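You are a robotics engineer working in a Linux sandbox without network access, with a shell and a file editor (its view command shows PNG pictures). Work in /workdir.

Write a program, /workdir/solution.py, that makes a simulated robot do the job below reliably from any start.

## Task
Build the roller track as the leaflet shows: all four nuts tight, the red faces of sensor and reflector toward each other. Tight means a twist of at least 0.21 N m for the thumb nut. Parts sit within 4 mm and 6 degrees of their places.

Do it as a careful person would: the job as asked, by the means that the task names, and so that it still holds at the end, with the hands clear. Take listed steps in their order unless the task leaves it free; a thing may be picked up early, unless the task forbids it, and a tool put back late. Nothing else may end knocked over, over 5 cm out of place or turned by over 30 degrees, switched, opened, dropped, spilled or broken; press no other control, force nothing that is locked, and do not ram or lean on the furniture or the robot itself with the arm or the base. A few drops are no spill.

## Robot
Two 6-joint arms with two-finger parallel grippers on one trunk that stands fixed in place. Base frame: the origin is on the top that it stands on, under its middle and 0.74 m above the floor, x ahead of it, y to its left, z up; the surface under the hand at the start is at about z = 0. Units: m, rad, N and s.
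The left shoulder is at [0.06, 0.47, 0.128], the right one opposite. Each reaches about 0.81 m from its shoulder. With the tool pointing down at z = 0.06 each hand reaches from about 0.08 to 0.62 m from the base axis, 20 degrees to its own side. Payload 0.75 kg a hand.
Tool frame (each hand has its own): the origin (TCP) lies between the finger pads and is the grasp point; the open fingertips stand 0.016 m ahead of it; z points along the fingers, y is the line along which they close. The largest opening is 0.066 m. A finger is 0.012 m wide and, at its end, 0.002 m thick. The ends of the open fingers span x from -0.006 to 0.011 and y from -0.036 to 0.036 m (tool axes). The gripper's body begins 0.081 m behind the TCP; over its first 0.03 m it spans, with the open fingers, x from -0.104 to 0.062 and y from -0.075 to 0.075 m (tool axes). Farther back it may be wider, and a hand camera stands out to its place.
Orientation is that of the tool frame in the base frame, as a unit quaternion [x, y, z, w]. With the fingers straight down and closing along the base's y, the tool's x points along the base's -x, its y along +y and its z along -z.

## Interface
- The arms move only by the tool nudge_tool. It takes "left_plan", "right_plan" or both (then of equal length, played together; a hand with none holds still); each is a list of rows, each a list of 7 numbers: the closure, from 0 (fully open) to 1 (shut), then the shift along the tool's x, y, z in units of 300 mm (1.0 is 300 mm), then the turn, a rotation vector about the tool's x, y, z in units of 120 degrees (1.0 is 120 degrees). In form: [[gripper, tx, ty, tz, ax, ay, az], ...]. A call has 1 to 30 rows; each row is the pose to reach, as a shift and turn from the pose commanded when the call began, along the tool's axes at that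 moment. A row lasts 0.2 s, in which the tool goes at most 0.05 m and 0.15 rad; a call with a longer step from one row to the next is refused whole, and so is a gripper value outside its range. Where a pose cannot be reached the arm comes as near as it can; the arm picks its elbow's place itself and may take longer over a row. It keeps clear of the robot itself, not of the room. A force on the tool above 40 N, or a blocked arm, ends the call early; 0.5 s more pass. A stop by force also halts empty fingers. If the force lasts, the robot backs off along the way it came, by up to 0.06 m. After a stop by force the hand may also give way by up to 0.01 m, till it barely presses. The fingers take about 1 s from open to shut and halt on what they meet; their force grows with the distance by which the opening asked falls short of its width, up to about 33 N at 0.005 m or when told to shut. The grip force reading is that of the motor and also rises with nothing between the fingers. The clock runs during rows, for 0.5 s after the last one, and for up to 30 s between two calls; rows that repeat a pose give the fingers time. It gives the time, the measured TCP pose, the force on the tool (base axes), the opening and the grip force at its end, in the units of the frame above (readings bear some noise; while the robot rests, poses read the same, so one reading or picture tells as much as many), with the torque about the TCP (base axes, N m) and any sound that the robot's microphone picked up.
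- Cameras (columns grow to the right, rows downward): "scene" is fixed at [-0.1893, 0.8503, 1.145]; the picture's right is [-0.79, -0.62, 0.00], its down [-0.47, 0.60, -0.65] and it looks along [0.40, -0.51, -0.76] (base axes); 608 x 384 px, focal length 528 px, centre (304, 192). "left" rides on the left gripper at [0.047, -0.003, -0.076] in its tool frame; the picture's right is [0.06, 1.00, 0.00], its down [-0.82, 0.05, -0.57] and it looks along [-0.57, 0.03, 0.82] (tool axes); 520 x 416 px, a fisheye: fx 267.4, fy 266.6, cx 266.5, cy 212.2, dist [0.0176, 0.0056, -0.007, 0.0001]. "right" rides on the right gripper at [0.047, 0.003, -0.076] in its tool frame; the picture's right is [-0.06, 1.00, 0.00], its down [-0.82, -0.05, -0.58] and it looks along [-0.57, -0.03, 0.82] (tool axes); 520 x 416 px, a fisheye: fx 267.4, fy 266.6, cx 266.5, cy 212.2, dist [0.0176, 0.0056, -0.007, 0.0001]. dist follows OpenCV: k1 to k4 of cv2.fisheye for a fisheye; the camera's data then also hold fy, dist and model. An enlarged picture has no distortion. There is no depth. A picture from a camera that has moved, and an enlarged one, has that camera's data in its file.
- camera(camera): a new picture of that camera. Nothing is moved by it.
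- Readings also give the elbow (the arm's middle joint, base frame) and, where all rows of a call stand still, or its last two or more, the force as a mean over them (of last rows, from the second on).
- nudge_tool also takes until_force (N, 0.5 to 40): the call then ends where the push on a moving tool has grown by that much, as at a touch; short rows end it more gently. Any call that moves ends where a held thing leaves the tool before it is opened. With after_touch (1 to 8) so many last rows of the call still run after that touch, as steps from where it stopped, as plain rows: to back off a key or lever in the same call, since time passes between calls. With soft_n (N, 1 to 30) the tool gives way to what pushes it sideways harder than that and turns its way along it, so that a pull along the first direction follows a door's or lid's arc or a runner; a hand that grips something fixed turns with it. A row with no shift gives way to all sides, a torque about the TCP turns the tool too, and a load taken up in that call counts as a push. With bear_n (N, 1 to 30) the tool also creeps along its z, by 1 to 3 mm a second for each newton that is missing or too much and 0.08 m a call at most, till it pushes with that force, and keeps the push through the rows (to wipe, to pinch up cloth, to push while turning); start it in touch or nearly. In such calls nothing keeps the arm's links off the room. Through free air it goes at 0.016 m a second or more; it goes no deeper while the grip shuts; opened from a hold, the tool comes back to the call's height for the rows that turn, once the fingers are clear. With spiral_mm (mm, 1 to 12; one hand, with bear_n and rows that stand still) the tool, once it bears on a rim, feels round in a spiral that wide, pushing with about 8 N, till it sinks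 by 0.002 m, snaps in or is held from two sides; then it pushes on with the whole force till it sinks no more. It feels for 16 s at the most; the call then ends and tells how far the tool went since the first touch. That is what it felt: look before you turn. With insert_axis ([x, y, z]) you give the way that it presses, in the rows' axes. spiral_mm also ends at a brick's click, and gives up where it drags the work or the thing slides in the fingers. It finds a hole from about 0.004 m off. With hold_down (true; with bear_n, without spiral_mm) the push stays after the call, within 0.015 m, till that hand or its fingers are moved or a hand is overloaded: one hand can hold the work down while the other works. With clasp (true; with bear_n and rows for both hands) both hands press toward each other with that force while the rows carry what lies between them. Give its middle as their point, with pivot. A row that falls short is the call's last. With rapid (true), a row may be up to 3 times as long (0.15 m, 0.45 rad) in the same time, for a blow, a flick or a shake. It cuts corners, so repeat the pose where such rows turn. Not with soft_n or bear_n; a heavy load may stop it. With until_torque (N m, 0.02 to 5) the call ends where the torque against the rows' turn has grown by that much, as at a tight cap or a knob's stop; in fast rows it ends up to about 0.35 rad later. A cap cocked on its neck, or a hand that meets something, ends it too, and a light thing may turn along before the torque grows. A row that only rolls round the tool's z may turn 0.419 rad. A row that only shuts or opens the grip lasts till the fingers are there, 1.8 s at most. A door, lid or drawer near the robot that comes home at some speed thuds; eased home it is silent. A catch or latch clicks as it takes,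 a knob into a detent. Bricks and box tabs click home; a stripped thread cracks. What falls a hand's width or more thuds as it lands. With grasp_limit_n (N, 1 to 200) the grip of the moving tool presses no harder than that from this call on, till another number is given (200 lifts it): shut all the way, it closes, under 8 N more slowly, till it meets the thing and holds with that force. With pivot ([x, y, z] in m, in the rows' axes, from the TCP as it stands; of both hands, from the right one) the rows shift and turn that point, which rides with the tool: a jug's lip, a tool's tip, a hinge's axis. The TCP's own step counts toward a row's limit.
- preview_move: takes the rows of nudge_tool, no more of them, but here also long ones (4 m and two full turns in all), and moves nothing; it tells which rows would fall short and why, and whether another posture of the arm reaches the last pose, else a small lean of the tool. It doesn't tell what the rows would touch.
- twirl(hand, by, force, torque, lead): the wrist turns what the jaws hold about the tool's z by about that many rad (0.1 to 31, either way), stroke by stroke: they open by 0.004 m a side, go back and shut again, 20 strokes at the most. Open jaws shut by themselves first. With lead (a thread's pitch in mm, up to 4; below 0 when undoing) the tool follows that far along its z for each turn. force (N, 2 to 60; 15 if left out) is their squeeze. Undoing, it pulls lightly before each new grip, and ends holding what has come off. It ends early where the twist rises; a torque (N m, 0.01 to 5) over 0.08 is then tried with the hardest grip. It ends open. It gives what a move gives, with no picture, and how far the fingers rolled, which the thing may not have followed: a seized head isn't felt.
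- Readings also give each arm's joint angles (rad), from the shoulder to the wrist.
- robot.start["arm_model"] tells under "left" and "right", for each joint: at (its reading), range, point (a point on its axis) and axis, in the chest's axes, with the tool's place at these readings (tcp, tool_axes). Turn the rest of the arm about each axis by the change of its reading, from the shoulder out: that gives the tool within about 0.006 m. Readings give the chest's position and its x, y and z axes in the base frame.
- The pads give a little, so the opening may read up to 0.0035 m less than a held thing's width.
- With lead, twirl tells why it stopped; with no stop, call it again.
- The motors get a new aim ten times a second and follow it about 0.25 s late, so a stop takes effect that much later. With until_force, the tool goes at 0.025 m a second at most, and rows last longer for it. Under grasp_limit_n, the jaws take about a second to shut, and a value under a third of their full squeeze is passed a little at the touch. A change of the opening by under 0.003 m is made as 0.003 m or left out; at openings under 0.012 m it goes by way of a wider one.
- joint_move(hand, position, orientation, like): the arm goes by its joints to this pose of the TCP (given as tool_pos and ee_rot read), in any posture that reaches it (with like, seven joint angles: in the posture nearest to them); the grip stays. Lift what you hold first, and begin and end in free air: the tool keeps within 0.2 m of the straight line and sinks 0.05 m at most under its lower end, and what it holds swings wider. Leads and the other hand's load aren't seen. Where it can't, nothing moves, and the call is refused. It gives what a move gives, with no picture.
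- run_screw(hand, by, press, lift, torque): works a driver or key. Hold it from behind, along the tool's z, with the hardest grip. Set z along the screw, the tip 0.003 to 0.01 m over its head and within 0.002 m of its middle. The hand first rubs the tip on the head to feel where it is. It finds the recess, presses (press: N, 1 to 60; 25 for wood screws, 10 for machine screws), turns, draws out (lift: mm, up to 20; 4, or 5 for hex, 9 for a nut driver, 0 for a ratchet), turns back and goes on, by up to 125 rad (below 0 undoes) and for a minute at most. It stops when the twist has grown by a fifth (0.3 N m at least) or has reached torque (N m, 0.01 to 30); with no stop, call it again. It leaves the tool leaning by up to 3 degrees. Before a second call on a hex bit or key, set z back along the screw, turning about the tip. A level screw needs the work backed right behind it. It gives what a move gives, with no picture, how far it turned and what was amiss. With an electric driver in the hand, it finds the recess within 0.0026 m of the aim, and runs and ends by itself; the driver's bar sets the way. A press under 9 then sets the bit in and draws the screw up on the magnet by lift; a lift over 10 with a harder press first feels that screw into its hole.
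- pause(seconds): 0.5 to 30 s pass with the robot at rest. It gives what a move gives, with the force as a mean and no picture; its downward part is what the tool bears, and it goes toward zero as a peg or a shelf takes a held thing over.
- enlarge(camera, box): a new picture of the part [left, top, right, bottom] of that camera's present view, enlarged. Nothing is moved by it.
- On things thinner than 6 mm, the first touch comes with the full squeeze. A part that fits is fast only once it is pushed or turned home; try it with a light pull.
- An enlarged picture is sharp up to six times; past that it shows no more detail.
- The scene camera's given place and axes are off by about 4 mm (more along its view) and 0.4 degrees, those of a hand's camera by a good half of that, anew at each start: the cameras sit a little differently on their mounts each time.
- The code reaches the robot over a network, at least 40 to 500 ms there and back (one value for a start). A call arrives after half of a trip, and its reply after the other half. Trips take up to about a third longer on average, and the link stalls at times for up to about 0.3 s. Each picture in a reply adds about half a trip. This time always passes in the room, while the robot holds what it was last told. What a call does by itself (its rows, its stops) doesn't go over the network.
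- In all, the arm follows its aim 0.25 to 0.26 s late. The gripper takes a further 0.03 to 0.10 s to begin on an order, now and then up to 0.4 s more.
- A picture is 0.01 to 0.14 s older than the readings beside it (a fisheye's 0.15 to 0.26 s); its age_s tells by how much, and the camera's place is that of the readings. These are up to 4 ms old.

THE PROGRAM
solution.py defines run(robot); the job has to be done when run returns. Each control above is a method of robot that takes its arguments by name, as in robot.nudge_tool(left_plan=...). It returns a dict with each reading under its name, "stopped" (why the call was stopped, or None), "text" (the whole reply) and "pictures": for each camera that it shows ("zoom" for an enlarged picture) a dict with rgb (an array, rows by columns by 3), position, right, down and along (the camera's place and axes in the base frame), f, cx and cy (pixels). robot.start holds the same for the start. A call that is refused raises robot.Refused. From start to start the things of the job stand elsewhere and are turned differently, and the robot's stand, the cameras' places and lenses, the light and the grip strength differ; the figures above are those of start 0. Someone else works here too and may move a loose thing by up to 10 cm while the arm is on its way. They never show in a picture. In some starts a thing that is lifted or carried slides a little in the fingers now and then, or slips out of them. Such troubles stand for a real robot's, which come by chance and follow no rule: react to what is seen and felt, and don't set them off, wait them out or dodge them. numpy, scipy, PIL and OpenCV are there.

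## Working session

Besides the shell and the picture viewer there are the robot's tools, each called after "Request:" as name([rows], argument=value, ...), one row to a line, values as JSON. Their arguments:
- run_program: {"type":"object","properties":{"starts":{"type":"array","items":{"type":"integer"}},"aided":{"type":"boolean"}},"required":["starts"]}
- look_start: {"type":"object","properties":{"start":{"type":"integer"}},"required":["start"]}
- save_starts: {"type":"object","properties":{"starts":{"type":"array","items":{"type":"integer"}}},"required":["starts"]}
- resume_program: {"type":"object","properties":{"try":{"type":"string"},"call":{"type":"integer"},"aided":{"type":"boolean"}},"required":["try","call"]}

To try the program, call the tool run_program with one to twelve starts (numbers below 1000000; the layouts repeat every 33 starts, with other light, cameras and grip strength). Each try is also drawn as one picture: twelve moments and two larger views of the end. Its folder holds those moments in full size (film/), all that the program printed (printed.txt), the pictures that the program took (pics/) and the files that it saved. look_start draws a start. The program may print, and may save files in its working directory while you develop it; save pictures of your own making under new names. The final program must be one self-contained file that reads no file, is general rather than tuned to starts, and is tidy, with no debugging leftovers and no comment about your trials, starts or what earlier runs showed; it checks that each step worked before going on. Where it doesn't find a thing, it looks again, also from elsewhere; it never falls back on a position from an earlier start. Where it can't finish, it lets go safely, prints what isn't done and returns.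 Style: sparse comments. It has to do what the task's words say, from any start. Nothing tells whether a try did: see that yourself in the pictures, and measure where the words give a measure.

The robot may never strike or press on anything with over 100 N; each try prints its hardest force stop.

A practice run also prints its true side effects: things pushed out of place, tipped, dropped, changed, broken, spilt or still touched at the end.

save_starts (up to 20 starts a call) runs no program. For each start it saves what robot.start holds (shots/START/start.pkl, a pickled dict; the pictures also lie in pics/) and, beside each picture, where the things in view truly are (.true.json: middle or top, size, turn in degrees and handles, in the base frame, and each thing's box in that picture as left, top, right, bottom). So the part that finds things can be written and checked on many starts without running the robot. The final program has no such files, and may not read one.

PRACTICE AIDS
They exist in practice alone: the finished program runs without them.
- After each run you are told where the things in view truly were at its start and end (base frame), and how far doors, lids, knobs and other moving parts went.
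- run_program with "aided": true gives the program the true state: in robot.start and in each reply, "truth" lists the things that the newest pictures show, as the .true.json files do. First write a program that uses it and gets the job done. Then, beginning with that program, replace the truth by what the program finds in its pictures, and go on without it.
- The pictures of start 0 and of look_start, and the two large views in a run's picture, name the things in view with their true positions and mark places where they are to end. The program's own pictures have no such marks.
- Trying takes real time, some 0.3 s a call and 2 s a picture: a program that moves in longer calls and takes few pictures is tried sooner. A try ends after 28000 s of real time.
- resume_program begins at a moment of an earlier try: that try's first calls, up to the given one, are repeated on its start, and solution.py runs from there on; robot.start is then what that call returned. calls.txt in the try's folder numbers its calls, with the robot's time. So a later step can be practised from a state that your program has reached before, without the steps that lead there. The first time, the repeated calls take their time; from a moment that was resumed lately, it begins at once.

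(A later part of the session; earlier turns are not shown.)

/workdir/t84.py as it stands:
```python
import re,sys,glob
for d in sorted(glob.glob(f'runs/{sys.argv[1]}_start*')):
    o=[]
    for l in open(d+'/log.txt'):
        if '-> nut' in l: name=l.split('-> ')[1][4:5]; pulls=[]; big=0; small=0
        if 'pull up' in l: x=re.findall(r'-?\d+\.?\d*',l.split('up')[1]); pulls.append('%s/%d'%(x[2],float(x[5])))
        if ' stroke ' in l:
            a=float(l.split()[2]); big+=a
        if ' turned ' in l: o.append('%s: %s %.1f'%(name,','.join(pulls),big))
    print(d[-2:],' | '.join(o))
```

```bash
cd /workdir; cat src/f_plan.py; cat spy.py
```

```text
# ----------------------------------------------------------------- planning

CRUISE = 0.11
NUT_WIDTH, NUT_OPENING, NUT_RUN, PITCH, STROKE = 0.031, 0.043, 0.007, 0.00125, 2.8
CAMERA, SIGHT = np.array([0.047, 0, -0.076]), np.array([-0.57, 0, 0.82])
PIN_TOP = 0.026
PINS = [(x, y) for x in (0.168, 0.188) for y in (0.088, -0.088)] + [(0.207, 0.035), (0.207, -0.035)]
# Heights of the fingertips over a part's underside, the best first, and places along the part.
HOLDS = {"rail": ((0.012, 0.021, 0.03), (0, 0.024, 0.048)), "strip": ((0.005,), (0, 0.024, 0.048)),
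         "roller": ((0.006,), (0, 0.03, 0.045)), "brake roller": ((0.006,), (0, 0.03, 0.045)), "nut": ((0.005, 0.0085), (0,)),
         "end stop": ((0.03, 0.042, 0.052), (0, 0.02, 0.032)), "sensor": ((0.04, 0.052, 0.062), (0,)), "reflector": ((0.04, 0.052, 0.062), (0,))}


def hover(x, y, z, yaw=0.0, tilt=0.0):
    return planar(x, y, z, yaw) @ rot_y(PI - tilt)


def finger_section(h):
    """The corners of the section of a shut finger, h behind its tip, in the tool frame."""
    x0, x1 = (np.interp(h, (0, 0.02, 0.04, 0.06), x) for x in ((-0.001, -0.011, -0.022, -0.03), (0.009, 0.0125, 0.017, 0.028)))
    return np.array([(x0, 0.082 * h, TIP[2] - h), (x1, min(0.0012 + 0.45 * h, 0.027), TIP[2] - h)])


HAND_BOXES = np.array([((-0.036, -0.076, -0.105), (0.03, 0.076, -0.077)), ((0.04, -0.011, -0.105), (0.063, 0.011, -0.072)),
                       ((-0.104, -0.03, -0.145), (-0.04, 0.03, -0.095))])
BODY = np.concatenate([lattice(*box, 0.026) for box in HAND_BOXES])
FINGER = np.unique(np.concatenate([lattice(*finger_section(h), (0.006 + 0.1 * h) * np.array([1, 9, 1]))
                                   for h in (0, 0.006, 0.012, 0.02, 0.028, 0.037, 0.047, 0.058, 0.072)]), axis=0)


def joints(arm, q):
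    """Where shoulder, elbow and wrist are, and the tool's pose."""
    q = q + arm.offsets
    T = forward(arm.side, q)
    elbow = apply(pose(shoulder(arm.side)) @ rot_z(-arm.side * q[0]) @ rot_y(q[1]), [CRANK, 0, UPPER])
    return shoulder(arm.side), elbow, apply(T, [0, 0, -HAND]), T


def beam(a, b, radius):
    x = unit(b - a)
    y = unit(np.cross(x, [0.01, 0.02, 1]))
    return pose(a, np.c_[x, y, np.cross(x, y)]), -np.full(3, radius), np.array([norm(b - a) + radius, radius, radius])


def arm_boxes(arm, q, opening):
    root, elbow, wrist, T = joints(arm, q)
    boxes = [beam(root, elbow, 0.05), beam(elbow, wrist, 0.045), (T, np.array([-0.045, -0.045, -HAND]), np.array([0.045, 0.045, -0.1]))]
    boxes += [(T, low, high) for low, high in HAND_BOXES]
    for a, b in itertools.pairwise((0, 0.015, 0.03, 0.045, 0.095)):
        corners = np.r_[finger_section(a), finger_section(b)] + [0, opening / 2, 0]
        boxes += [(T, side.min(0), side.max(0)) for side in (corners, corners * [1, -1, 1])]
    return boxes


class Space:
    """The room that one arm has among the things of the cell."""

    def __init__(self, cell, arm, other=None, without=None):
        self.cell, self.arm = cell, arm
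        big = np.full(3, 2.0)
        self.boxes = cell.furniture() + [(shift(z=-2), -big, big), (shift(y=cell.side - 2.03), -big, big), (shift(cell.wall + 2), -big, big)]
        self.boxes += [post(cell.plate, x, y, 0.004, STUD_TOP) for x, y in STUDS] + [post(cell.plate, x, y, 0.003, PIN_TOP) for x, y in PINS]
        self.boxes += [post(np.eye(4), 0, 0, 0.025, 1.5), post(np.eye(4), 0, 0, 0.05, 0.04)]
        self.boxes += cell.boxes(without) + (arm_boxes(other, other.q, other.opening) if other else [])
        self.bases = [post(np.eye(4), *shoulder(side)[:2], 0.06, 0.18) for side in (1, -1)]

    def gap(self, points, radii, boxes):
        """The least distance of balls from the boxes and from the clutter."""
        middle = points.mean(0)
        near = distances(middle[None], boxes)[:, 0] < norm(points - middle).max() + 0.08
        gaps = distances(points, [box for box, keep in zip(boxes, near) if keep] or boxes[:1]).min(0)
        cells = np.clip(np.round((points[:, :2] - self.cell.grid.low) / self.cell.grid.cell).astype(int), 0, np.array(self.cell.room.shape) - 1)
        room = self.cell.room[cells[:, 0], cells[:, 1]]
        return (np.minimum(gaps, np.maximum(room, points[:, 2] - np.interp(room, (-0.025, -0.012), (0.095, 0.062)))) - radii).min()

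    def clearance(self, q, opening, load=None):
        """How far the arm, with the points of its load, keeps from everything."""
        root, elbow, wrist, T = joints(self.arm, q)
        finger = FINGER + [0, opening / 2, 0]
        groups = [(finger, 0.0), (finger * [1, -1, 1], 0.0), (BODY, 0.004)] + ([] if load is None else [(load, 0.0)])
        points = apply(T, np.concatenate([group for group, _ in groups]))
        radii = np.concatenate([np.full(len(group), radius) for group, radius in groups])
        links = np.r_[np.linspace(root, elbow, 7)[3:], np.linspace(elbow, wrist, 9)[1:], np.linspace(wrist, apply(T, [0, 0, -0.13]), 3)[1:]]
        return min(self.gap(points, radii, self.boxes + self.bases), self.gap(links, 0.05, self.boxes))

    def free(self, q0, q1, opening, load, margin):
        a, b = forward(self.arm.side, q0), forward(self.arm.side, q1)
        n = int(max(norm(a[:3, 3] - b[:3, 3]) / 0.025, np.abs(q1 - q0).max() / 0.1)) + 2
        return all(self.clearance(q0 + (q1 - q0) * t, opening, load) > margin for t in sorted(np.arange(1, n) / n, key=lambda t: abs(t - 0.5)))

    def route(self, q0, q1, opening, load=None):
        """Joint targets that lead from q0 to q1 through free air, or None."""
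        margin = min(0.012, self.clearance(q0, opening, load) - 0.002, self.clearance(q1, opening, load) - 0.002)
        if self.free(q0, q1, opening, load, margin):
            return [q1]
        rng = np.random.default_rng(0)
        vias = []
        for i in range(400):
            t, width = np.clip(rng.uniform(-0.2, 1.2), 0, 1), 0.1 + i / 400
            q = q0 + (q1 - q0) * t + rng.normal(size=6) * width * [0.4, 0.4, 0.4, 0.2, 0.4, 1.5] + np.array([0, -0.3, 0, 0, 0, 0]) * width
            if np.all(q > Q_LOW + 0.05) and np.all(q < Q_HIGH - 0.05) and self.clearance(q, opening, load) > 0.02:
                vias.append(q)
        first, second = [], []
        for q in sorted(vias, key=lambda q: norm(q - q0) + norm(q - q1))[:200]:
            legs = self.free(q0, q, opening, load, margin), self.free(q, q1, opening, load, margin)
            if all(legs):
                return [q, q1]
            first, second = first + [q] * legs[0], second + [q] * legs[1]
        for a, b in itertools.product(first[:12], second[:12]):
            if self.free(a, b, opening, load, margin):
                return [a, b, q1]
        return None

    def stroke(self, T, grip):
        """How far the hand can turn a nut that stands at T clockwise, with room to open its fingers."""
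        last = None
        for turn in np.arange(0, STROKE + 0.1, 0.2):
            q = self.arm.solve(T @ rot_z(-turn) @ grip, 0.06)
            if q is None or (last is not None and np.abs(q - last).max() > 0.5) or self.clearance(q, NUT_OPENING) < 0.007:
                return turn - 0.2
            last = q
        return STROKE

    def strokes(self, T):
        """The best way to run down the nut that stands at T: merit, its pose at the start of a stroke, grip, stroke, way there."""
        best = None
        for tilt in np.radians([0, 7, -7, 14, -14, 22, -22, 30, -30, 40]):
            grip = shift(z=0.006) @ rot_y(PI - tilt) @ shift(*-TIP)
            for yaw in np.arange(0, 2 * PI, 0.2):
                if best is None or best[0] < STROKE - 4 * abs(tilt):
                    stroke = self.stroke(T @ rot_z(yaw), grip)
                    better = stroke > 0.5 and (best is None or stroke - 4 * abs(tilt) > best[0])
                    way = better and self.access(T @ rot_z(yaw) @ grip, 0.02, 0.045, NUT_OPENING)
                    if way:
                        best = stroke - 4 * abs(tilt), T @ rot_z(yaw), grip, stroke, Reach(T @ rot_z(yaw) @ grip, 0.026, way[0], NUT_OPENING, 0)
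        return best

    def access(self, T, rise, lift, opening, load=None):
        """The way from T straight up by rise and on up by lift in all: its top pose and its cost, or None."""
        arm = self.arm
        ends = [arm.solve(shift(z=z) @ T, 0.04) for z in (0, rise)]
        if any(q is None for q in ends):
            return None
        least = 1.0
        for z in np.linspace(0, rise, int(rise / 0.02) + 2):
            q = arm.solve(shift(z=z) @ T)
            least = min(least, -1 if q is None else self.clearance(q, opening))
            if least < 0.0015:
                return None
        inward = unit((shoulder(arm.side) - T[:3, 3]) * [1, 1, 0])
        for pull in (0, 0.015, 0.03, 0.06, -0.03):
            top = pose(inward * pull + UP * max(lift, rise)) @ T
            way = [arm.solve(blend(shift(z=rise) @ T, top, t), 0.03) for t in (1, 0.66, 0.33)]
            if all(q is not None and self.clearance(q, opening, load if pull else None) > 0.002 for q in way):
                if self.clearance(way[0], MAX_OPENING, load) > 0.004:
                    stretch = ramp(min(q[2] for q in ends), 1.3, 0.8)
                    limit = ramp(min(np.minimum(q - Q_LOW, Q_HIGH - q)[3:].min() for q in ends), 0.3, 0.0)
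                    return top, 1.5 * stretch ** 2 + limit + 2 * ramp(least, 0.004, 0.0015) + 10 * abs(pull)
        return None


class Grip:
    """A way to hold a part: the tool's pose in the part's frame. It may tilt along the pads and lean a little across them."""

    def __init__(self, part, height, along, turn, tilt, lean):
        across = part.kind != "nut" and abs(np.sin(turn)) > 0.5
        self.width = NUT_WIDTH if part.kind == "nut" else part.size[0 if across else 1]
        self.height = height
        self.T = rot_z(turn) @ shift(along, 0, height) @ rot_x(lean) @ rot_y(PI - tilt) @ shift(*-TIP)
        self.load = apply(inv(self.T), part.points)
        self.cost = (tilt / 0.45) ** 2 + 25 * abs(lean) + (0 if part.lie else (2 if part.kind == "nut" else 0.7) * HOLDS[part.kind][0].index(height) + across)
        if part.round:
            caps = unit(apply(inv(self.T), [(-ROLLER_BODY, 0, 0.028), (ROLLER_BODY, 0, 0.028)]) - CAMERA)
            self.cost += (along / 0.05) ** 2 + 1.5 * ((caps @ SIGHT)[caps[:, 0].argmax()] < np.cos(0.72))
        else:
            self.cost += (along / 0.024) ** 2

    def holds(self, opening):
        return -0.0055 < opening - self.width < 0.0035


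@functools.cache
def grips(kind, lie=0):
    heights, places = HOLDS[kind]
    count = {"nut": 6, "sensor": 4, "reflector": 4}.get(kind, 2)
    turns = np.arange(count) * 2 * PI / count
    if lie:
        heights, places, turns = (0.005,), (0.02,) if kind in HOUSINGS else (0.026, 0.036), turns[1::2] if kind in HOUSINGS else turns
    choices = (heights, sorted({*places, *np.negative(places)}), turns,
               np.radians([0, 8, -8, 16, -16, 25, -25, 35, -35, 45, 54, 62]), (0.0,) if "roller" in kind or kind == "nut" else (0.0, 0.07, -0.07))
    part = Part(kind, np.eye(4), lie)
    found = [Grip(part, *choice) for choice in itertools.product(*choices)]
    return sorted((grip for grip in found if grip.cost < 8.5), key=lambda grip: grip.cost)


class Reach:
    """How an arm gets at a part in a given pose: tool pose, straight rise, pose to travel from, finger opening, cost."""

    def __init__(self, T, rise, top, opening, cost):
        self.T, self.rise, self.top, self.opening, self.cost = T, rise, top, opening, cost


def reach(space, part, T, grip, rise=None, leans=(0.0,)):
    """The best way to come at the part lying at T with that grip. The hand may lean aside by one of the leans."""
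    rise = part.size[2] - grip.height + 0.012 if rise is None else rise
    pivot = ROLLER_RADIUS if part.round else grip.height
    best = None
    for lean in leans:
        axis = grip.T[:3, 1]
        tool = T @ shift(z=pivot) @ exp6(np.r_[0, 0, 0, lean * np.cross(axis, UP)]) @ shift(z=-pivot) @ grip.T
        for margin in (0.006, 0.004):
            extra = (lean / 0.12) ** 2 * (0.3 if part.round else 1) + 300 * (0.006 - margin)
            if best is None or extra < best.cost:
                slant = max(0, abs(lean) - 0.08) * (part.size[2] - grip.height) * (not part.round)
                opening = min(grip.width + 2 * (margin + slant), MAX_OPENING)
                way = space.access(tool, rise, CRUISE - apply(T, part.points)[:, 2].min(), opening, grip.load)
                if way and (best is None or way[1] + extra < best.cost):
                    best = Reach(tool, rise, way[0], opening, way[1] + extra)
    return best


class Seat:
    """The place of a part on the plate. Below the level mouth it is caught by studs, pins or slots."""

    def __init__(self, kind, T, mouth, name):
        self.kind, self.T, self.mouth, self.name = kind, T, mouth, name
        self.part = None
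        self.turned = 0.0
        self.done = False

    def poses(self):
        """The poses of the part that fill the seat equally well."""
        count = {"sensor": 1, "reflector": 1, "nut": 12}.get(self.kind, 2)
        return [self.T @ rot_z(2 * PI * i / count) for i in range(count)]


RAIL_TOP = PLATE_TOP + SIZES["rail"][2]
STRIP_TOP = RAIL_TOP + SIZES["strip"][2]
AXLE = 0.042


def seats():
    """The leaflet's steps in their order, in the plate's frame."""
    sides = (("far", 0.088), ("near", -0.088))
    found = [Seat("rail", shift(0, y, PLATE_TOP), STUD_TOP, name + " rail") for name, y in sides]
    found += [Seat("brake roller" if i == 3 else "roller", planar(x, 0, AXLE - ROLLER_RADIUS, PI / 2), RAIL_TOP, "roller %d" % (i + 1))
              for i, x in enumerate(SLOTS)]
    found += [Seat("strip", shift(0, y, RAIL_TOP), STUD_TOP, name + " strip") for name, y in sides]
    found += [Seat("nut", shift(x, y, STRIP_TOP), STUD_TOP, "nut %d" % (i + 1)) for i, (x, y) in enumerate(STUDS)]
    return found + [Seat("end stop", planar(0.207, 0, PLATE_TOP, PI / 2), PIN_TOP, "end stop"),
                    Seat("sensor", planar(0.178, 0.088, PLATE_TOP, PI), PIN_TOP, "sensor"),
                    Seat("reflector", shift(0.178, -0.088, PLATE_TOP), PIN_TOP, "reflector")]


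class Move:
    """One carry: the arm takes the part with the grip and sets it down at T, which is its seat or a spot on the bench."""

    def __init__(self, arm, part, grip, take, T, put, cost, seat=None):
        self.arm, self.part, self.grip, self.take, self.T, self.put, self.cost, self.seat = arm, part, grip, take, T, put, cost, seat
        self.origin = part.T


LEANS = (0.0, 0.1, -0.1, 0.2, -0.2)


class Planner:
    def __init__(self, cell, arms, seats):
        self.cell, self.arms, self.seats = cell, arms, seats

    def takes(self, part, arms, cell=None):
        """Yields (arm, grip, reach) for the ways in which the arms can take the part, the best grips first."""
        spaces = {arm: Space(cell or self.cell, arm, without=part) for arm in arms if norm(part.middle - shoulder(arm.side)) < 0.82}
        for grip, arm in itertools.product(grips(part.kind, part.lie), spaces):
            way = reach(spaces[arm], part, part.T, grip, leans=LEANS + (0.35, -0.35) * part.round)
            if way:
                way.cost += part.tried.count((arm, grip))
                yield arm, grip, way

    def seating(self, arm, part, grip, seat):
        """The best pose in the seat for that grip, and the way to it."""
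        space = Space(self.cell, arm, without=part)
        options = []
        for early in (0,) if part.kind == "nut" else (0, 0.005, 0.012, 0.02, 0.03):
            for T in seat.poses() if not options and (early == 0 or early < 0.55 * (seat.mouth - seat.T[2, 3])) else []:
                T = shift(z=early) @ self.cell.plate @ T
                way = reach(space, part, T, grip, seat.mouth + 0.007 - T[2, 3], LEANS if part.round else (0.0,))
                stroke = space.stroke(shift(z=NUT_RUN) @ T, grip.T) if way and part.kind == "nut" else STROKE
                if way and stroke > 0.7:
                    way.cost += (1 + 50 * early) * (early > 0) + 2 * ramp(stroke, 2.4, 0.6)
                    options.append((way.T @ inv(grip.T), way))
        return min(options, key=lambda option: option[1].cost, default=None)

    def direct(self, part, seat):
        best = None
        for arm, grip, take in self.takes(part, self.arms):
            if best and grip.cost > best.cost:
                break
            option = self.seating(arm, part, grip, seat)
            if option and (best is None or grip.cost + take.cost + option[1].cost < best.cost):
                best = Move(arm, part, grip, take, *option, grip.cost + take.cost + option[1].cost, seat)
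        return best

    def spots(self, part, near, without):
        """Free places on the bench for a part, nearest to the point near first."""
        cell = self.cell
        boxes = Space(cell, self.arms[0], without=without).boxes
        boxes = [box for box in boxes if apply(box[0], box[2])[2] > 0.001]
        taken = cell.footprint(boxes, 0.0) | (cell.room < 0)
        room = cv2.distanceTransform(np.uint8(~taken), cv2.DIST_L2, 5) * cell.grid.cell
        outline = lattice(part.low * [1, 1, 0], part.high * [1, 1, 0], 0.02)[:, :2]
        places = cell.grid.xy[3::7, 3::7].reshape(-1, 2)
        found = []
        for yaw in np.arange(0, PI if part.kind != "nut" else 0.1, PI / 6):
            cells = np.round((places[:, None] + outline @ rot_z(yaw)[:2, :2].T - cell.grid.low) / cell.grid.cell).astype(int)
            cells = np.clip(cells, 0, np.array(room.shape) - 1)
            gap = room[cells[..., 0], cells[..., 1]].min(1)
            cost = norm(places - near) * 10 + 2 * ramp(gap, 0.045, 0.015)
            found += [(c, planar(*p, 0, yaw)) for c, p in zip(cost[gap > 0.015], places[gap > 0.015])]
        return [T for _, T in sorted(found, key=lambda f: f[0])]

    def aside(self, part, seat):
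        """A carry to a spot on the bench from which the part can be brought into its seat."""
        goal = self.cell.plate @ seat.T
        takes = {arm: list(itertools.islice(self.takes(part, [arm]), 8)) for arm in self.arms}
        ends = {}
        for arm in self.arms:
            options = ((grip, self.seating(arm, part, grip, seat)) for grip in grips(part.kind) if norm(goal[:3, 3] - shoulder(arm.side)) < 0.82)
            ends[arm] = [(grip, option[1].cost) for grip, option in itertools.islice((o for o in options if o[1]), 12)]
        best = None
        for first, second in itertools.product(self.arms, repeat=2):
            if not takes[first] or not ends[second]:
                continue
            floor = min(grip.cost + way.cost for _, grip, way in takes[first]) + min(grip.cost + cost for grip, cost in ends[second])
            near = np.array([0.17, 0.0]) if first is not second else (shoulder(first.side)[:2] + part.T[:2, 3] + goal[:2, 3]) / 3
            spaces = Space(self.cell, first, without=part), Space(self.cell.before(seat, self.seats), second, without=part)
            for spot in self.spots(part, near, part)[:60]:
                if best and best.cost < floor + 0.6:
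                    break
                for T in (spot, spot @ rot_z(PI)) if part.kind in HOUSINGS else (spot,):
                    onward = next((grip.cost + cost + way.cost for grip, cost in sorted(ends[second], key=lambda e: e[0].cost + e[1])[:6]
                                   for way in [reach(spaces[1], part, T, grip)] if way), None)
                    for _, grip, take in takes[first] if onward is not None else []:
                        cost = grip.cost + take.cost + onward
                        put = reach(spaces[0], part, T, grip) if best is None or cost < best.cost else None
                        if put and (best is None or cost + put.cost < best.cost):
                            best = Move(first, part, grip, take, T, put, cost + put.cost)
        return best

    def clearing(self):
        """A carry that clears away a part which lies on the plate, or which the growing track would shut in."""
        frame = [(self.cell.plate, PLATE_LOW + [0.004, 0.004, 0], PLATE_HIGH + [-0.004, -0.004, 0.1])]
        for part in self.cell.parts:
            gap = distances(apply(part.T, part.points), frame).min()
            if not part.fitted and not part.lie and gap < 0.12:
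                seats = [seat for seat in self.seats if seat.kind == part.kind and not seat.part]
                later = gap > 0 and next(self.takes(part, self.arms, self.cell.before(seats[-1], self.seats)), None)
                move = not (later and later[1].cost + later[2].cost < 6) and self.aside(part, seats[0])
                if move and (not later or gap < 0 or norm((move.T - part.T)[:2, 3]) > 0.05):
                    return move
        return None

    def handover(self, part):
        """Two carries that stand a toppled part up: one hand holds it out aslant, the other takes it and sets it down."""
        upright = Part(part.kind, np.eye(4))
        takes = sorted(itertools.islice(self.takes(part, self.arms), 24), key=lambda take: take[1].cost + take[2].cost)
        spots = self.spots(upright, np.array([0.17, 0.0]), part)[:80]
        for (giver, grip, take), x, yaw in itertools.product(takes, (0.27, 0.2), (0, 0.4, -0.4)):
            taker = self.arms[giver is self.arms[0]]
            T = planar(x, 0, 0.21, yaw + PI * (giver.side > 0)) @ rot_x(PI / 4)
            if any(q is None or Space(self.cell, giver, without=part).clearance(q, grip.width, grip.load) < 0.02
                   for q in (giver.solve(T @ grip.T @ shift(z=-back), 0.15) for back in (0.06, 0))):
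                continue
            space = Space(self.cell, taker, without=part)
            space.boxes += arm_boxes(giver, giver.solve(T @ grip.T), grip.width + 0.005)
            for hold in grips(part.kind):
                tool = T @ part.upright @ hold.T
                if all(q is not None and space.clearance(q, hold.width + 0.016) > 0.009
                       for q in (taker.solve(tool @ shift(z=-back), 0.15) for back in (0, 0.02, 0.045, 0.08))):
                    ground = Space(self.cell, taker, without=part)
                    for spot in (spot @ rot_z(a) for spot in spots for a in (0, PI)):
                        put = reach(ground, upright, spot, hold)
                        if put and put.cost < 1:
                            upright.T = spot
                            return Move(giver, part, grip, take, T, None, 0), Move(taker, upright, hold, put, spot, put, 0)
        return None

    def next_move(self, parts, seat, detour=2.5):
        """The best carry that brings one of the parts into the seat or toward it."""
        moves = [move for part in parts for move in [self.direct(part, seat)] if move]
        if min((move.cost for move in moves), default=99) > detour:
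            for part in parts:
                move = self.aside(part, seat)
                if move:
                    move.cost += detour
                    moves.append(move)
        return min(moves, key=lambda move: move.cost, default=None)


import pickle as _pickle, time as _time, os as _os, sys as _sys
np.set_printoptions(suppress=True,linewidth=200,precision=3)
class Spy:
    def __init__(s,robot,n=0):
        s.robot=robot; s.start=robot.start; s.Refused=robot.Refused; s.log=[]; s.n=n; s.pics=0; s.t=0
    def __getattr__(s,name):
        if name.startswith('_'): raise AttributeError(name)
        f=getattr(s.robot,name)
        def call(**kw):
            s.n+=1
            r=f(**kw); s.t=r.get('time_s',s.t)
            s.log.append((s.n,name,kw,{k:v for k,v in r.items() if k!='pictures'}))
            if r.get('stopped'): note('!',name,str(r['stopped'])[:160])
            return r
        return call
T0=_time.time(); SPY=None; LOG=[]; VIEWS=[]
def note(*w):
    LOG.append('%d %s'%(SPY.n if SPY else 0,' '.join(str(x) for x in w)))
    with open('log.txt','a') as f: f.write(LOG[-1]+'\n')
_CL=('Job','Arm','Calibration','Cell','Part','Seat','Grid','Grip','Move','Reach')
def _flat(o,memo):
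    if isinstance(o,Spy): return ('@robot',)
    n=type(o).__name__
    if n in _CL or n=='View':
        if id(o) in memo: return ('@ref',id(o))
        memo[id(o)]=1
        return ('@obj',id(o),n,{k:_flat(v,memo) for k,v in o.__dict__.items() if not(n=='View' and k in('rgb','image','free')) and not(n=='Grid' and k=='xy')})
    if isinstance(o,list): return ['@list']+[_flat(x,memo) for x in o]
    if isinstance(o,tuple): return ('@tuple',)+tuple(_flat(x,memo) for x in o)
    if isinstance(o,dict): return ('@dict',)+tuple((_flat(k,memo),_flat(v,memo)) for k,v in o.items())
    return o
def _unflat(o,memo,robot):
    if isinstance(o,list): return [_unflat(x,memo,robot) for x in o[1:]]
    if isinstance(o,tuple):
        if o[0]=='@robot': return robot
        if o[0]=='@ref': return memo[o[1]]
        if o[0]=='@tuple': return tuple(_unflat(x,memo,robot) for x in o[1:])
        if o[0]=='@dict': return {_unflat(k,memo,robot):_unflat(v,memo,robot) for k,v in o[1:]}
        x=object.__new__(globals()[o[2]]); memo[o[1]]=x
        for k,v in o[3].items(): setattr(x,k,_unflat(v,memo,robot))
        if o[2]=='Part':
            for k,v in dict(lie=0,upright=np.eye(4),tried=[],refound=False).items(): x.__dict__.setdefault(k,v)
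        if o[2]=='Job':
            for k,v in dict(ghosts=[],rng=np.random.default_rng(0)).items(): x.__dict__.setdefault(k,v)
            for a in x.arms:
                if getattr(a,'open_view',None): a.open_view.rgb=np.zeros((416,520,3),'u1'); a.open_view.update()
        if o[2]=='Cell': x.grid=Cell(x.plate0 if hasattr(x,'plate0') else shift(0,x.grid.low[1]+.8)).grid; x.grid.xy=x.grid.xy[:x.floor.shape[0],:x.floor.shape[1]]
        return x
    return o
def checkpoint(job):
    import gzip
    with gzip.open('cp_%d.pkl'%SPY.n,'wb',1) as f: _pickle.dump(_flat(job,{}),f)
def restore(f,robot):
    import gzip
    return _unflat(_pickle.load(gzip.open(f,'rb')),{},robot)
def start_job(robot,resume=None):
    global SPY
    SPY=Spy(robot,int(resume.split('_')[-1][:-4]) if resume else 0)
    if resume:
        job=restore(resume,SPY)
        if 'left_tool_pos' in robot.start:
            for a in job.arms: a.read(robot.start)
        for a in job.arms:
            if not getattr(a,'open_view',None):
                a.open_view=job.look(a); a.open_view.opening=.066; a.open_view.update()
    else: job=Job(SPY)
    look=Job.look
    def logged(self,arm):
        v=look(self,arm); SPY.pics+=1
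        VIEWS.append(dict(n=SPY.n,arm=arm.name,q=v.q,opening=v.opening,rgb=v.rgb,focal=v.focal,centre=v.centre,dist=v.dist,on_tool=v.on_tool,offsets=arm.offsets,mount=arm.mount,bench=arm.bench,
            held=arm.held and (arm.held[0].kind,arm.held[1],arm.held[0].lie),parts=self.cell and [(p.kind,p.T,p.fitted,p.lie) for p in self.cell.parts],plate=self.calibration.plate,truth=SPY.log[-1][3].get('truth')))
        return v
    Job.look=logged
    return job
def finish():
    _pickle.dump(SPY.log,open('calls.pkl','wb')); _pickle.dump(VIEWS,open('views.pkl','wb'))
    print('calls',SPY.n,'pics',SPY.pics,'t',SPY.t,'real',round(_time.time()-T0),'cpu',round(_time.process_time()))
```

```bash
cd /workdir; cat t82.py; timeout 100 python t82.py 032 | cut -c1-220 | head -120
```

```text
import re,sys,glob
for d in sorted(glob.glob(f'runs/{sys.argv[1]}_start*')):
    L=[l.rstrip() for l in open(d+'/log.txt')]
    name=None;pull=None;out=[]
    for l in L:
        if '-> nut' in l: name=l.split('-> ')[1][:5]
        if ' screw ' in l: sc=' '.join(l.split()[2:]); np_=0
        if ' pull [' in l: pull=[int(float(x)) for x in re.findall(r'-?\d+\.?',l.split('[')[1])]; np_+=1
        if ' turned ' in l: print(d[-2:],name[-1],sc[:22].replace('tilt ','').replace('span ',''),'%.1f'%float(l.split()[-1]),np_,*pull[1:])
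t0 1 left 0 2.8 36.5 1 30 34 52 57
t0 2 right 7 2.2 37.8 3 24 22 25 24 26 27 29 37 43
t0 3 left 0 2.8 36.8 3 21 20 23 35 44 50
t0 4 right 0 2.8 36.0 1 4 7 7 17 16 19 19 25 24 25 27 33 38 42
t1 1 left 7 2.6 36.7 3 32 52 48
t1 2 right 0 2.8 37.0 5 19 21 30 39 47
t1 3 left 0 2.8 37.2 2 24 17 26 41 51
t1 4 right 0 2.8 36.1 1 28 37 38
12 1 left 0 2.8 38.2 3 31 38 39
12 2 right 0 2.8 39.1 1 38 45
12 3 left 0 2.8 36.5 1 6 28 38 40
12 4 right 0 2.8 36.0 1 27 29 29 37 36
13 1 left 0 2.8 37.2 4 33 63 73
13 2 right 0 2.8 36.3 2 12 9 13 20 21 22 26 31 33 36 39 46
13 3 left 0 2.8 36.4 4 10 2 12 4 16 9 19 16 21 26 26 28 35 33 36 39
13 4 right 0 2.8 36.2 2 19 26 29 30 35 39 42
17 1 left 0 2.8 36.4 4 32 45 48
17 2 right 22 2.0 36.4 1 34 44 35 34 31 18 16 16 17 32 44 53
17 3 left 0 2.8 32.3 1 15 20 23 28 28 27 35 35 40 38
17 4 left 0 2.8 38.1 3 23 22 23 22 20 30 31 34 36 36 39 47
t2 1 left 0 2.8 36.8 3 23 32 42 52
t2 2 right 22 2.2 37.7 4 33 42 47
t2 3 left 0 2.8 36.7 5 3 8 16 18 19 15 15 29 17 26 21 32 37 30 42 47
t2 4 left 0 2.8 38.0 1 31 46 41
24 1 left 0 2.8 36.7 4 34 42 43
24 2 right 0 2.8 39.0 5 32 46 37
24 3 left 0 2.8 36.5 4 30 24 33 33 40 41
24 4 right 0 2.8 36.5 1 22 30 38 52
t3 1 left 7 2.8 37.9 7 29 30 33 28 25 20 19 11 25 33 34 41 42
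t3 2 right 0 2.8 36.1 2 23 27 29 35 45 46
t3 3 left 0 2.8 38.2 3 17 13 25 21 29 34 35 32 44 36 35 20 21 15 33 36 49 51
t3 4 right 0 2.8 36.5 1 18 28 34 46 53
t4 1 left 0 2.8 35.9 1 19 20 23 26 31 32 31 39 42
t4 2 right 0 2.8 37.3 5 34 59 60
t4 3 left 0 2.8 35.8 1 21 19 22 26 33 27 40 41
t4 4 right 0 2.8 36.1 2 13 17 15 23 22 20 25 27 27 33 49 39
t5 1 right 14 1.6 36.5 5 30 32 38 42
t5 2 right 0 2.8 36.2 2 22 33 30 36 36
t5 3 left 0 2.8 36.8 2 30 51 59
t5 4 right 0 2.8 37.6 2 28 28 31 34 27 42 42
t8 1 left 0 2.8 36.3 1 17 17 19 26 22 16 18 11 28 25 30 24 33 38 41
t8 2 right 0 2.8 36.8 2 14 27 37 40
t8 3 left 0 2.8 32.6 1 24 27 28 31 33 35 41 41
t8 4 right 0 2.8 36.6 2 24 33 37 37
t9 1 right 0 1.20 36.4 3 30 36 37 43
t9 2 right 22 2.4 36.7 5 30 42 46
t9 3 right 0 2.8 36.1 1 29 25 32 36 41
t9 4 right 0 2.8 36.5 2 15 15 22 22 23 27 34 37 35 35 27 35 45 47
```

```bash
cd /workdir; timeout 100 python t84.py 032 | cut -c1-220; ls runs | tail -30; ls runs/032_start0
```

```text
t0 1: 8.7/-6,12.4/-1,1.5/-25 36.3 | 2: 7.9/-7,7.2/-7,6.2/-7,9.6/-7,2.3/-23 37.2 | 3: 8.2/-7,1.3/-27 36.5 | 4: 0.5/-26 36.0
t1 1: 11.6/-4,0.4/-26 36.0 | 2: 2.5/-24 36.2 | 3: 8.7/-4,0.4/-25 36.8 | 4: 1.6/-27 35.9
12 1: 4./-19 37.8 | 2: 3.6/-22 38.8 | 3: 3.6/-22 36.3 | 4: 3.6/-21 35.8
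13 1: 9.2/-6,1.2/-26 36.4 | 2: 0.9/-29 36.0 | 3: 2.5/-27 35.9 | 4: 0.4/-16 36.0
17 1: 9.5/-6,9.2/-6,0.3/-24 35.9 | 2: 0.5/-25 36.5 | 3: 2.2/-26 32.3 | 4: 1.1/-25 37.8
t2 1: 2.5/-17 36.4 | 2: 3.7/-21 37.5 | 3: 3./-23 36.1 | 4: 1./-21 37.8
24 1: 2.3/-26 36.0 | 2: 10.8/-6,0.3/-26 37.5 | 3: 8.8/-8,1.5/-28 35.9 | 4: 8./-6,0.1/-20 36.3
t3 1: 9.2/-6,5.4/-24 35.9 | 2: 0.5/-23 35.9 | 3: 0.3/-20 37.8 | 4: 7.4/-7,1.5/-24 36.3
t4 1: 1.6/-24 35.9 | 2: 1.3/-20 36.2 | 3: 1.9/-26 35.8 | 4: 2.2/-25 36.0
t5 1: 15.3/-5,0.6/-24 35.5 | 2: 1.6/-26 35.9 | 3: 2.1/-21 36.5 | 4: 1.2/-35 37.5
t8 1: 2.5/-21 36.3 | 2: 2./-18 36.5 | 3: 7.4/-7,2./-21 32.5 | 4: 1.4/-16 36.3
t9 1: 0.1/-27 36.0 | 2: 0.7/-28 36.0 | 3: 1.3/-27 35.9 | 4: 3.1/-30 36.1
027_start6
028_start0
028_start12
028_start13
028_start17
028_start2
028_start22
028_start24
028_start25
028_start3
028_start5
028_start7
028_start9
029_start25
030_start6
030_start7
031_start6
031_start7
032_start0
032_start1
032_start12
032_start13
032_start17
032_start2
032_start24
032_start3
032_start4
032_start5
032_start8
032_start9
calls.pkl
calls.txt
cp_1030.pkl
cp_1050.pkl
cp_1081.pkl
cp_1100.pkl
cp_129.pkl
cp_133.pkl
cp_176.pkl
cp_184.pkl
cp_215.pkl
cp_243.pkl
cp_274.pkl
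cp_304.pkl
cp_331.pkl
cp_368.pkl
cp_398.pkl
cp_417.pkl
cp_468.pkl
cp_534.pkl
cp_55.pkl
cp_600.pkl
cp_713.pkl
cp_717.pkl
cp_747.pkl
cp_785.pkl
cp_875.pkl
cp_902.pkl
cp_978.pkl
cp_99.pkl
cp_997.pkl
film
film.png
log.txt
pics
printed.txt
solution.py
views.pkl
```

```bash
cd /workdir; grep -n "screw\|stroke\|pull\|turned\|FAILED\|!" runs/032_start12/log.txt | grep -v "torque grew" | awk '/screw/{n++} n==2' | cut -c1-200 | head -50; grep -c . runs/032_start12/log.txt; grep -il crack runs/*/calls.txt | head
```

```text
325:563   screw right tilt 0 span 2.8
327:569   stroke 2.79 0.05 0.0301 [12.3 11.1  0.2] [-0.3  0.4 -1.1]
328:573   stroke 2.8 0.02 0.0301 [ 8.5  8.3 -3.9] [-0.4 -0.1 -1.3]
329:577   stroke 2.79 0.06 0.0307 [ 5.8  5.5 -5.5] [-0.5  0.1  0.4]
330:581   stroke 2.8 0.03 0.0301 [17.5 19.1  0.9] [ 0.   0.6 -0. ]
331:585   stroke 2.8 0.03 0.0302 [ 3.6  4.  -1.5] [-0.3  0.4  0.1]
332:589   stroke 2.79 0.06 0.0307 [16.8 17.1 -0.4] [-0.5 -0.2 -0.9]
333:593   stroke 2.78 0.08 0.03 [18.  18.4  0.9] [-0.3  0.4 -0.6]
334:597   stroke 2.79 0.03 0.0302 [ 5.3  4.3 -9.2] [-0.2  0.5 -0.3]
335:601   stroke 2.8 0.01 0.0307 [19.2 17.7  0.6] [-0.   0.9 -0.5]
336:605   stroke 2.79 0.04 0.03 [ 1.6  0.6 -6.9] [-0.2  0.3 -0.5]
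337:609   stroke 2.79 0.04 0.03 [18.9 16.8 -0.5] [-0.4 -0.   0.1]
338:613   stroke 2.79 0.06 0.0306 [15.5 16.3 -2. ] [0.3 1.8 0.7]
339:617   stroke 2.79 0.14 0.0302 [ -6.1  -7.3 -12.6] [-0.3  0.4  0.4]
340:621 ! nudge_tool stopped in row 23 (right hand): the held thing left the tool; the commanded pose is now the measured one
341:621   stroke 2.52 0.16 0.0 [ 9.6 10.2  3.6] [  4.4 -23.4   0.6]
342:626     pull [ 0. 38. 45.]
343:626   stroke 0.02 0.38 0.0304 [3.3 2.3 2.9] [-0.   0.7 -3.5]
344:628   turned 39.13271661559567
349:641 FAILED the nut is not where it should be
371:689   pull up [-0.6 -0.1  3.6] [  0.6  -0.3 -22.9]
503
```

```bash
cd /workdir; for s in 0 3; do grep "screw\|stroke\|pull\|turned\|FAILED\|!" runs/032_start$s/log.txt | awk '/screw/{n++} n==1' | cut -c1-170 | head -50; done
```

```text
468   screw left tilt 0 span 2.8
474   stroke 2.8 0.0 0.0302 [ 13.8 -10.8   0.6] [-0.2  0.2 -0.1]
478   stroke 2.79 0.08 0.0306 [12.8 -9.3  0.4] [-0.3  0.1 -0.5]
482   stroke 2.8 0.1 0.0299 [ 5.1 -4.6 -4.4] [-0.9  0.4  0.2]
486   stroke 2.8 0.02 0.0302 [ 4.9 -4.  -6.3] [ 0.4  0.2 -0.4]
490   stroke 2.8 0.06 0.0306 [ 12.9 -10.    0.5] [-0.6  0.3 -0.4]
494   stroke 2.79 0.05 0.0299 [ 14.3 -10.   -0.1] [-0.6  0.3  0.2]
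498   stroke 2.79 0.06 0.0302 [ 6.6 -4.4 -6. ] [-0.3  0.2 -0.1]
502   stroke 2.8 0.04 0.0306 [ 14.7 -11.3   0.1] [-0.6  0.3 -0.2]
506   stroke 2.8 0.07 0.0299 [ 4.6 -4.7 -3.9] [-0.4  0.3  0.3]
510   stroke 2.79 0.11 0.0302 [ 5.9 -5.1 -3.5] [-0.6  0.4  0.3]
514   stroke 2.8 0.1 0.0302 [ 4.6 -3.9 -6.3] [ 0.   0.2 -0.3]
518   stroke 2.79 0.05 0.0299 [12.  -9.3  0.9] [-0.6  0.3  0. ]
522 ! nudge_tool stopped in row 25 (left hand): the torque grew by the amount asked; the commanded pose is now the measured one
522   stroke 2.66 0.16 0.0299 [-5.9  4.2 -0.6] [0.4 0.2 0.1]
529     pull [ 0. 30. 34. 52. 57.]
529   stroke 0.07 0.52 0.0299 [-3.2  0.4  1.7] [ 0.1  0.2 -2.9]
531   turned 36.50403918294586
556   pull up [-1.3 -0.   7.9] [ 0.8  0.4 -7.3]
566   pull up [-0.7 -0.3  7.2] [ 0.6  0.9 -7.6]
576   pull up [-0.5  0.5  6.2] [ 1.3  0.8 -7.1]
586   pull up [0.2 0.2 9.6] [ 2.   0.6 -7.4]
596   pull up [-0.4 -1.1  2.3] [ -6.   -6.7 -23. ]
422   screw left tilt 7 span 2.8
428   stroke 2.8 0.06 0.0298 [-13.4  14.1  -7.8] [ 1.7  0.6 -3.3]
432   stroke 2.8 0.05 0.0304 [-8.8  9.   0.3] [ 1.1 -0.5  0.5]
436   stroke 2.79 0.05 0.0298 [-14.3  13.3   0.3] [2.2 0.8 0.6]
440   stroke 2.79 0.03 0.0301 [-14.8  14.7   0.2] [ 0.8 -0.5 -0.4]
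444   stroke 2.79 0.06 0.0307 [-11.4  10.1   0.1] [ 0.6 -1.  -0. ]
448   stroke 2.8 -0.01 0.0298 [-9.5  7.6  0.1] [ 1.6  0.2 -0.3]
452   stroke 2.79 0.04 0.0301 [-14.7  13.6   0.6] [ 0.9 -0.3  0.2]
456   stroke 2.79 0.09 0.0304 [-8.7  7.9  0.2] [ 0.6 -0.7 -0.3]
460   stroke 2.8 0.08 0.0298 [-1.6  2.3  1.6] [ 0.6 -0.8 -0.3]
464   stroke 2.78 0.11 0.0304 [-14.   14.6   0.3] [1.3 0.  0.4]
468   stroke 2.79 0.09 0.0304 [-13.2  12.1  -0.8] [ 1.8  0.5 -0.5]
472 ! nudge_tool stopped in row 4 (left hand): the torque grew by the amount asked; the commanded pose is now the measured one
472   stroke 0.03 0.16 0.0298 [-11.5  12.9  -4.8] [ 1.3 -0.3  0.9]
481     pull [0. 7. 7. 5. 4. 9. 1.]
481   stroke 0.23 0.07 0.0298 [  9.7 -12.2   8.2] [-1.  -0.6 -3.9]
485 ! nudge_tool stopped in row 4 (left hand): the torque grew by the amount asked; the commanded pose is now the measured one
485   stroke 0.1 0.16 0.0307 [-9.6 12.8 -6.8] [ 0.8 -0.5  0.4]
494     pull [0. 9. 7. 9. 3. 3. 3.]
494   stroke 0.22 0.07 0.0301 [  8.  -10.8   8.6] [-1.  -0.8 -4.2]
498 ! nudge_tool stopped in row 5 (left hand): the torque grew by the amount asked; the commanded pose is now the measured one
498   stroke 0.16 0.16 0.0301 [-10.1  12.3  -5.9] [ 0.5 -0.6  0.3]
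507     pull [0. 8. 9. 9. 4. 7. 6.]
507   stroke 0.22 0.09 0.0307 [ 4.2 -4.   4.2] [-0.3 -0.6 -3.7]
511 ! nudge_tool stopped in row 3 (left hand): the torque grew by the amount asked; the commanded pose is now the measured one
511   stroke 0.01 0.16 0.0298 [-11.4  13.2  -6.6] [ 0.6 -0.7  0.5]
520     pull [ 0. 12.  4.  6.  3. -2.  5.]
520   stroke 0.23 0.04 0.0298 [ 4.  -5.8  7.3] [ 0.2 -0.4 -3. ]
524 ! nudge_tool stopped in row 3 (left hand): the torque grew by the amount asked; the commanded pose is now the measured one
524   stroke 0.03 0.16 0.0307 [-10.6  12.6  -5.6] [-0.7 -1.  -0.1]
533     pull [0. 8. 5. 5. 6. 5. 5.]
533   stroke 0.22 0.05 0.0304 [  8.  -10.1   6. ] [-0.3 -0.6 -4. ]
537   stroke 2.79 0.05 0.0298 [-13.9  14.2  -0.4] [1.6 0.3 0.6]
541 ! nudge_tool stopped in row 3 (left hand): the torque grew by the amount asked; the commanded pose is now the measured one
541   stroke 0.02 0.16 0.0304 [-7.2  9.8 -4.9] [ 1.  -0.3  0.4]
550     pull [ 0.  9.  3. 10.  6.  4.  6.]
550   stroke 0.22 0.06 0.0304 [  8.4 -10.2   8.7] [-0.3 -0.4 -3.6]
554 ! nudge_tool stopped in row 6 (left hand): the torque grew by the amount asked; the commanded pose is now the measured one
554   stroke 0.26 0.16 0.0298 [-3.1  3.4 -0.3] [-2.1 -0.9 -1.1]
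570     pull [ 0. 29. 30. 33. 28. 25. 20. 19. 11. 25. 33. 34. 41. 42.]
570   stroke 0.45 0.41 0.0298 [  9.6 -12.2   7.5] [ 1.3 -0.4 -4. ]
572   turned 37.86281195341581
598   pull up [-0.2 -0.   0.5] [ -3.6  -1.7 -23.5]
```

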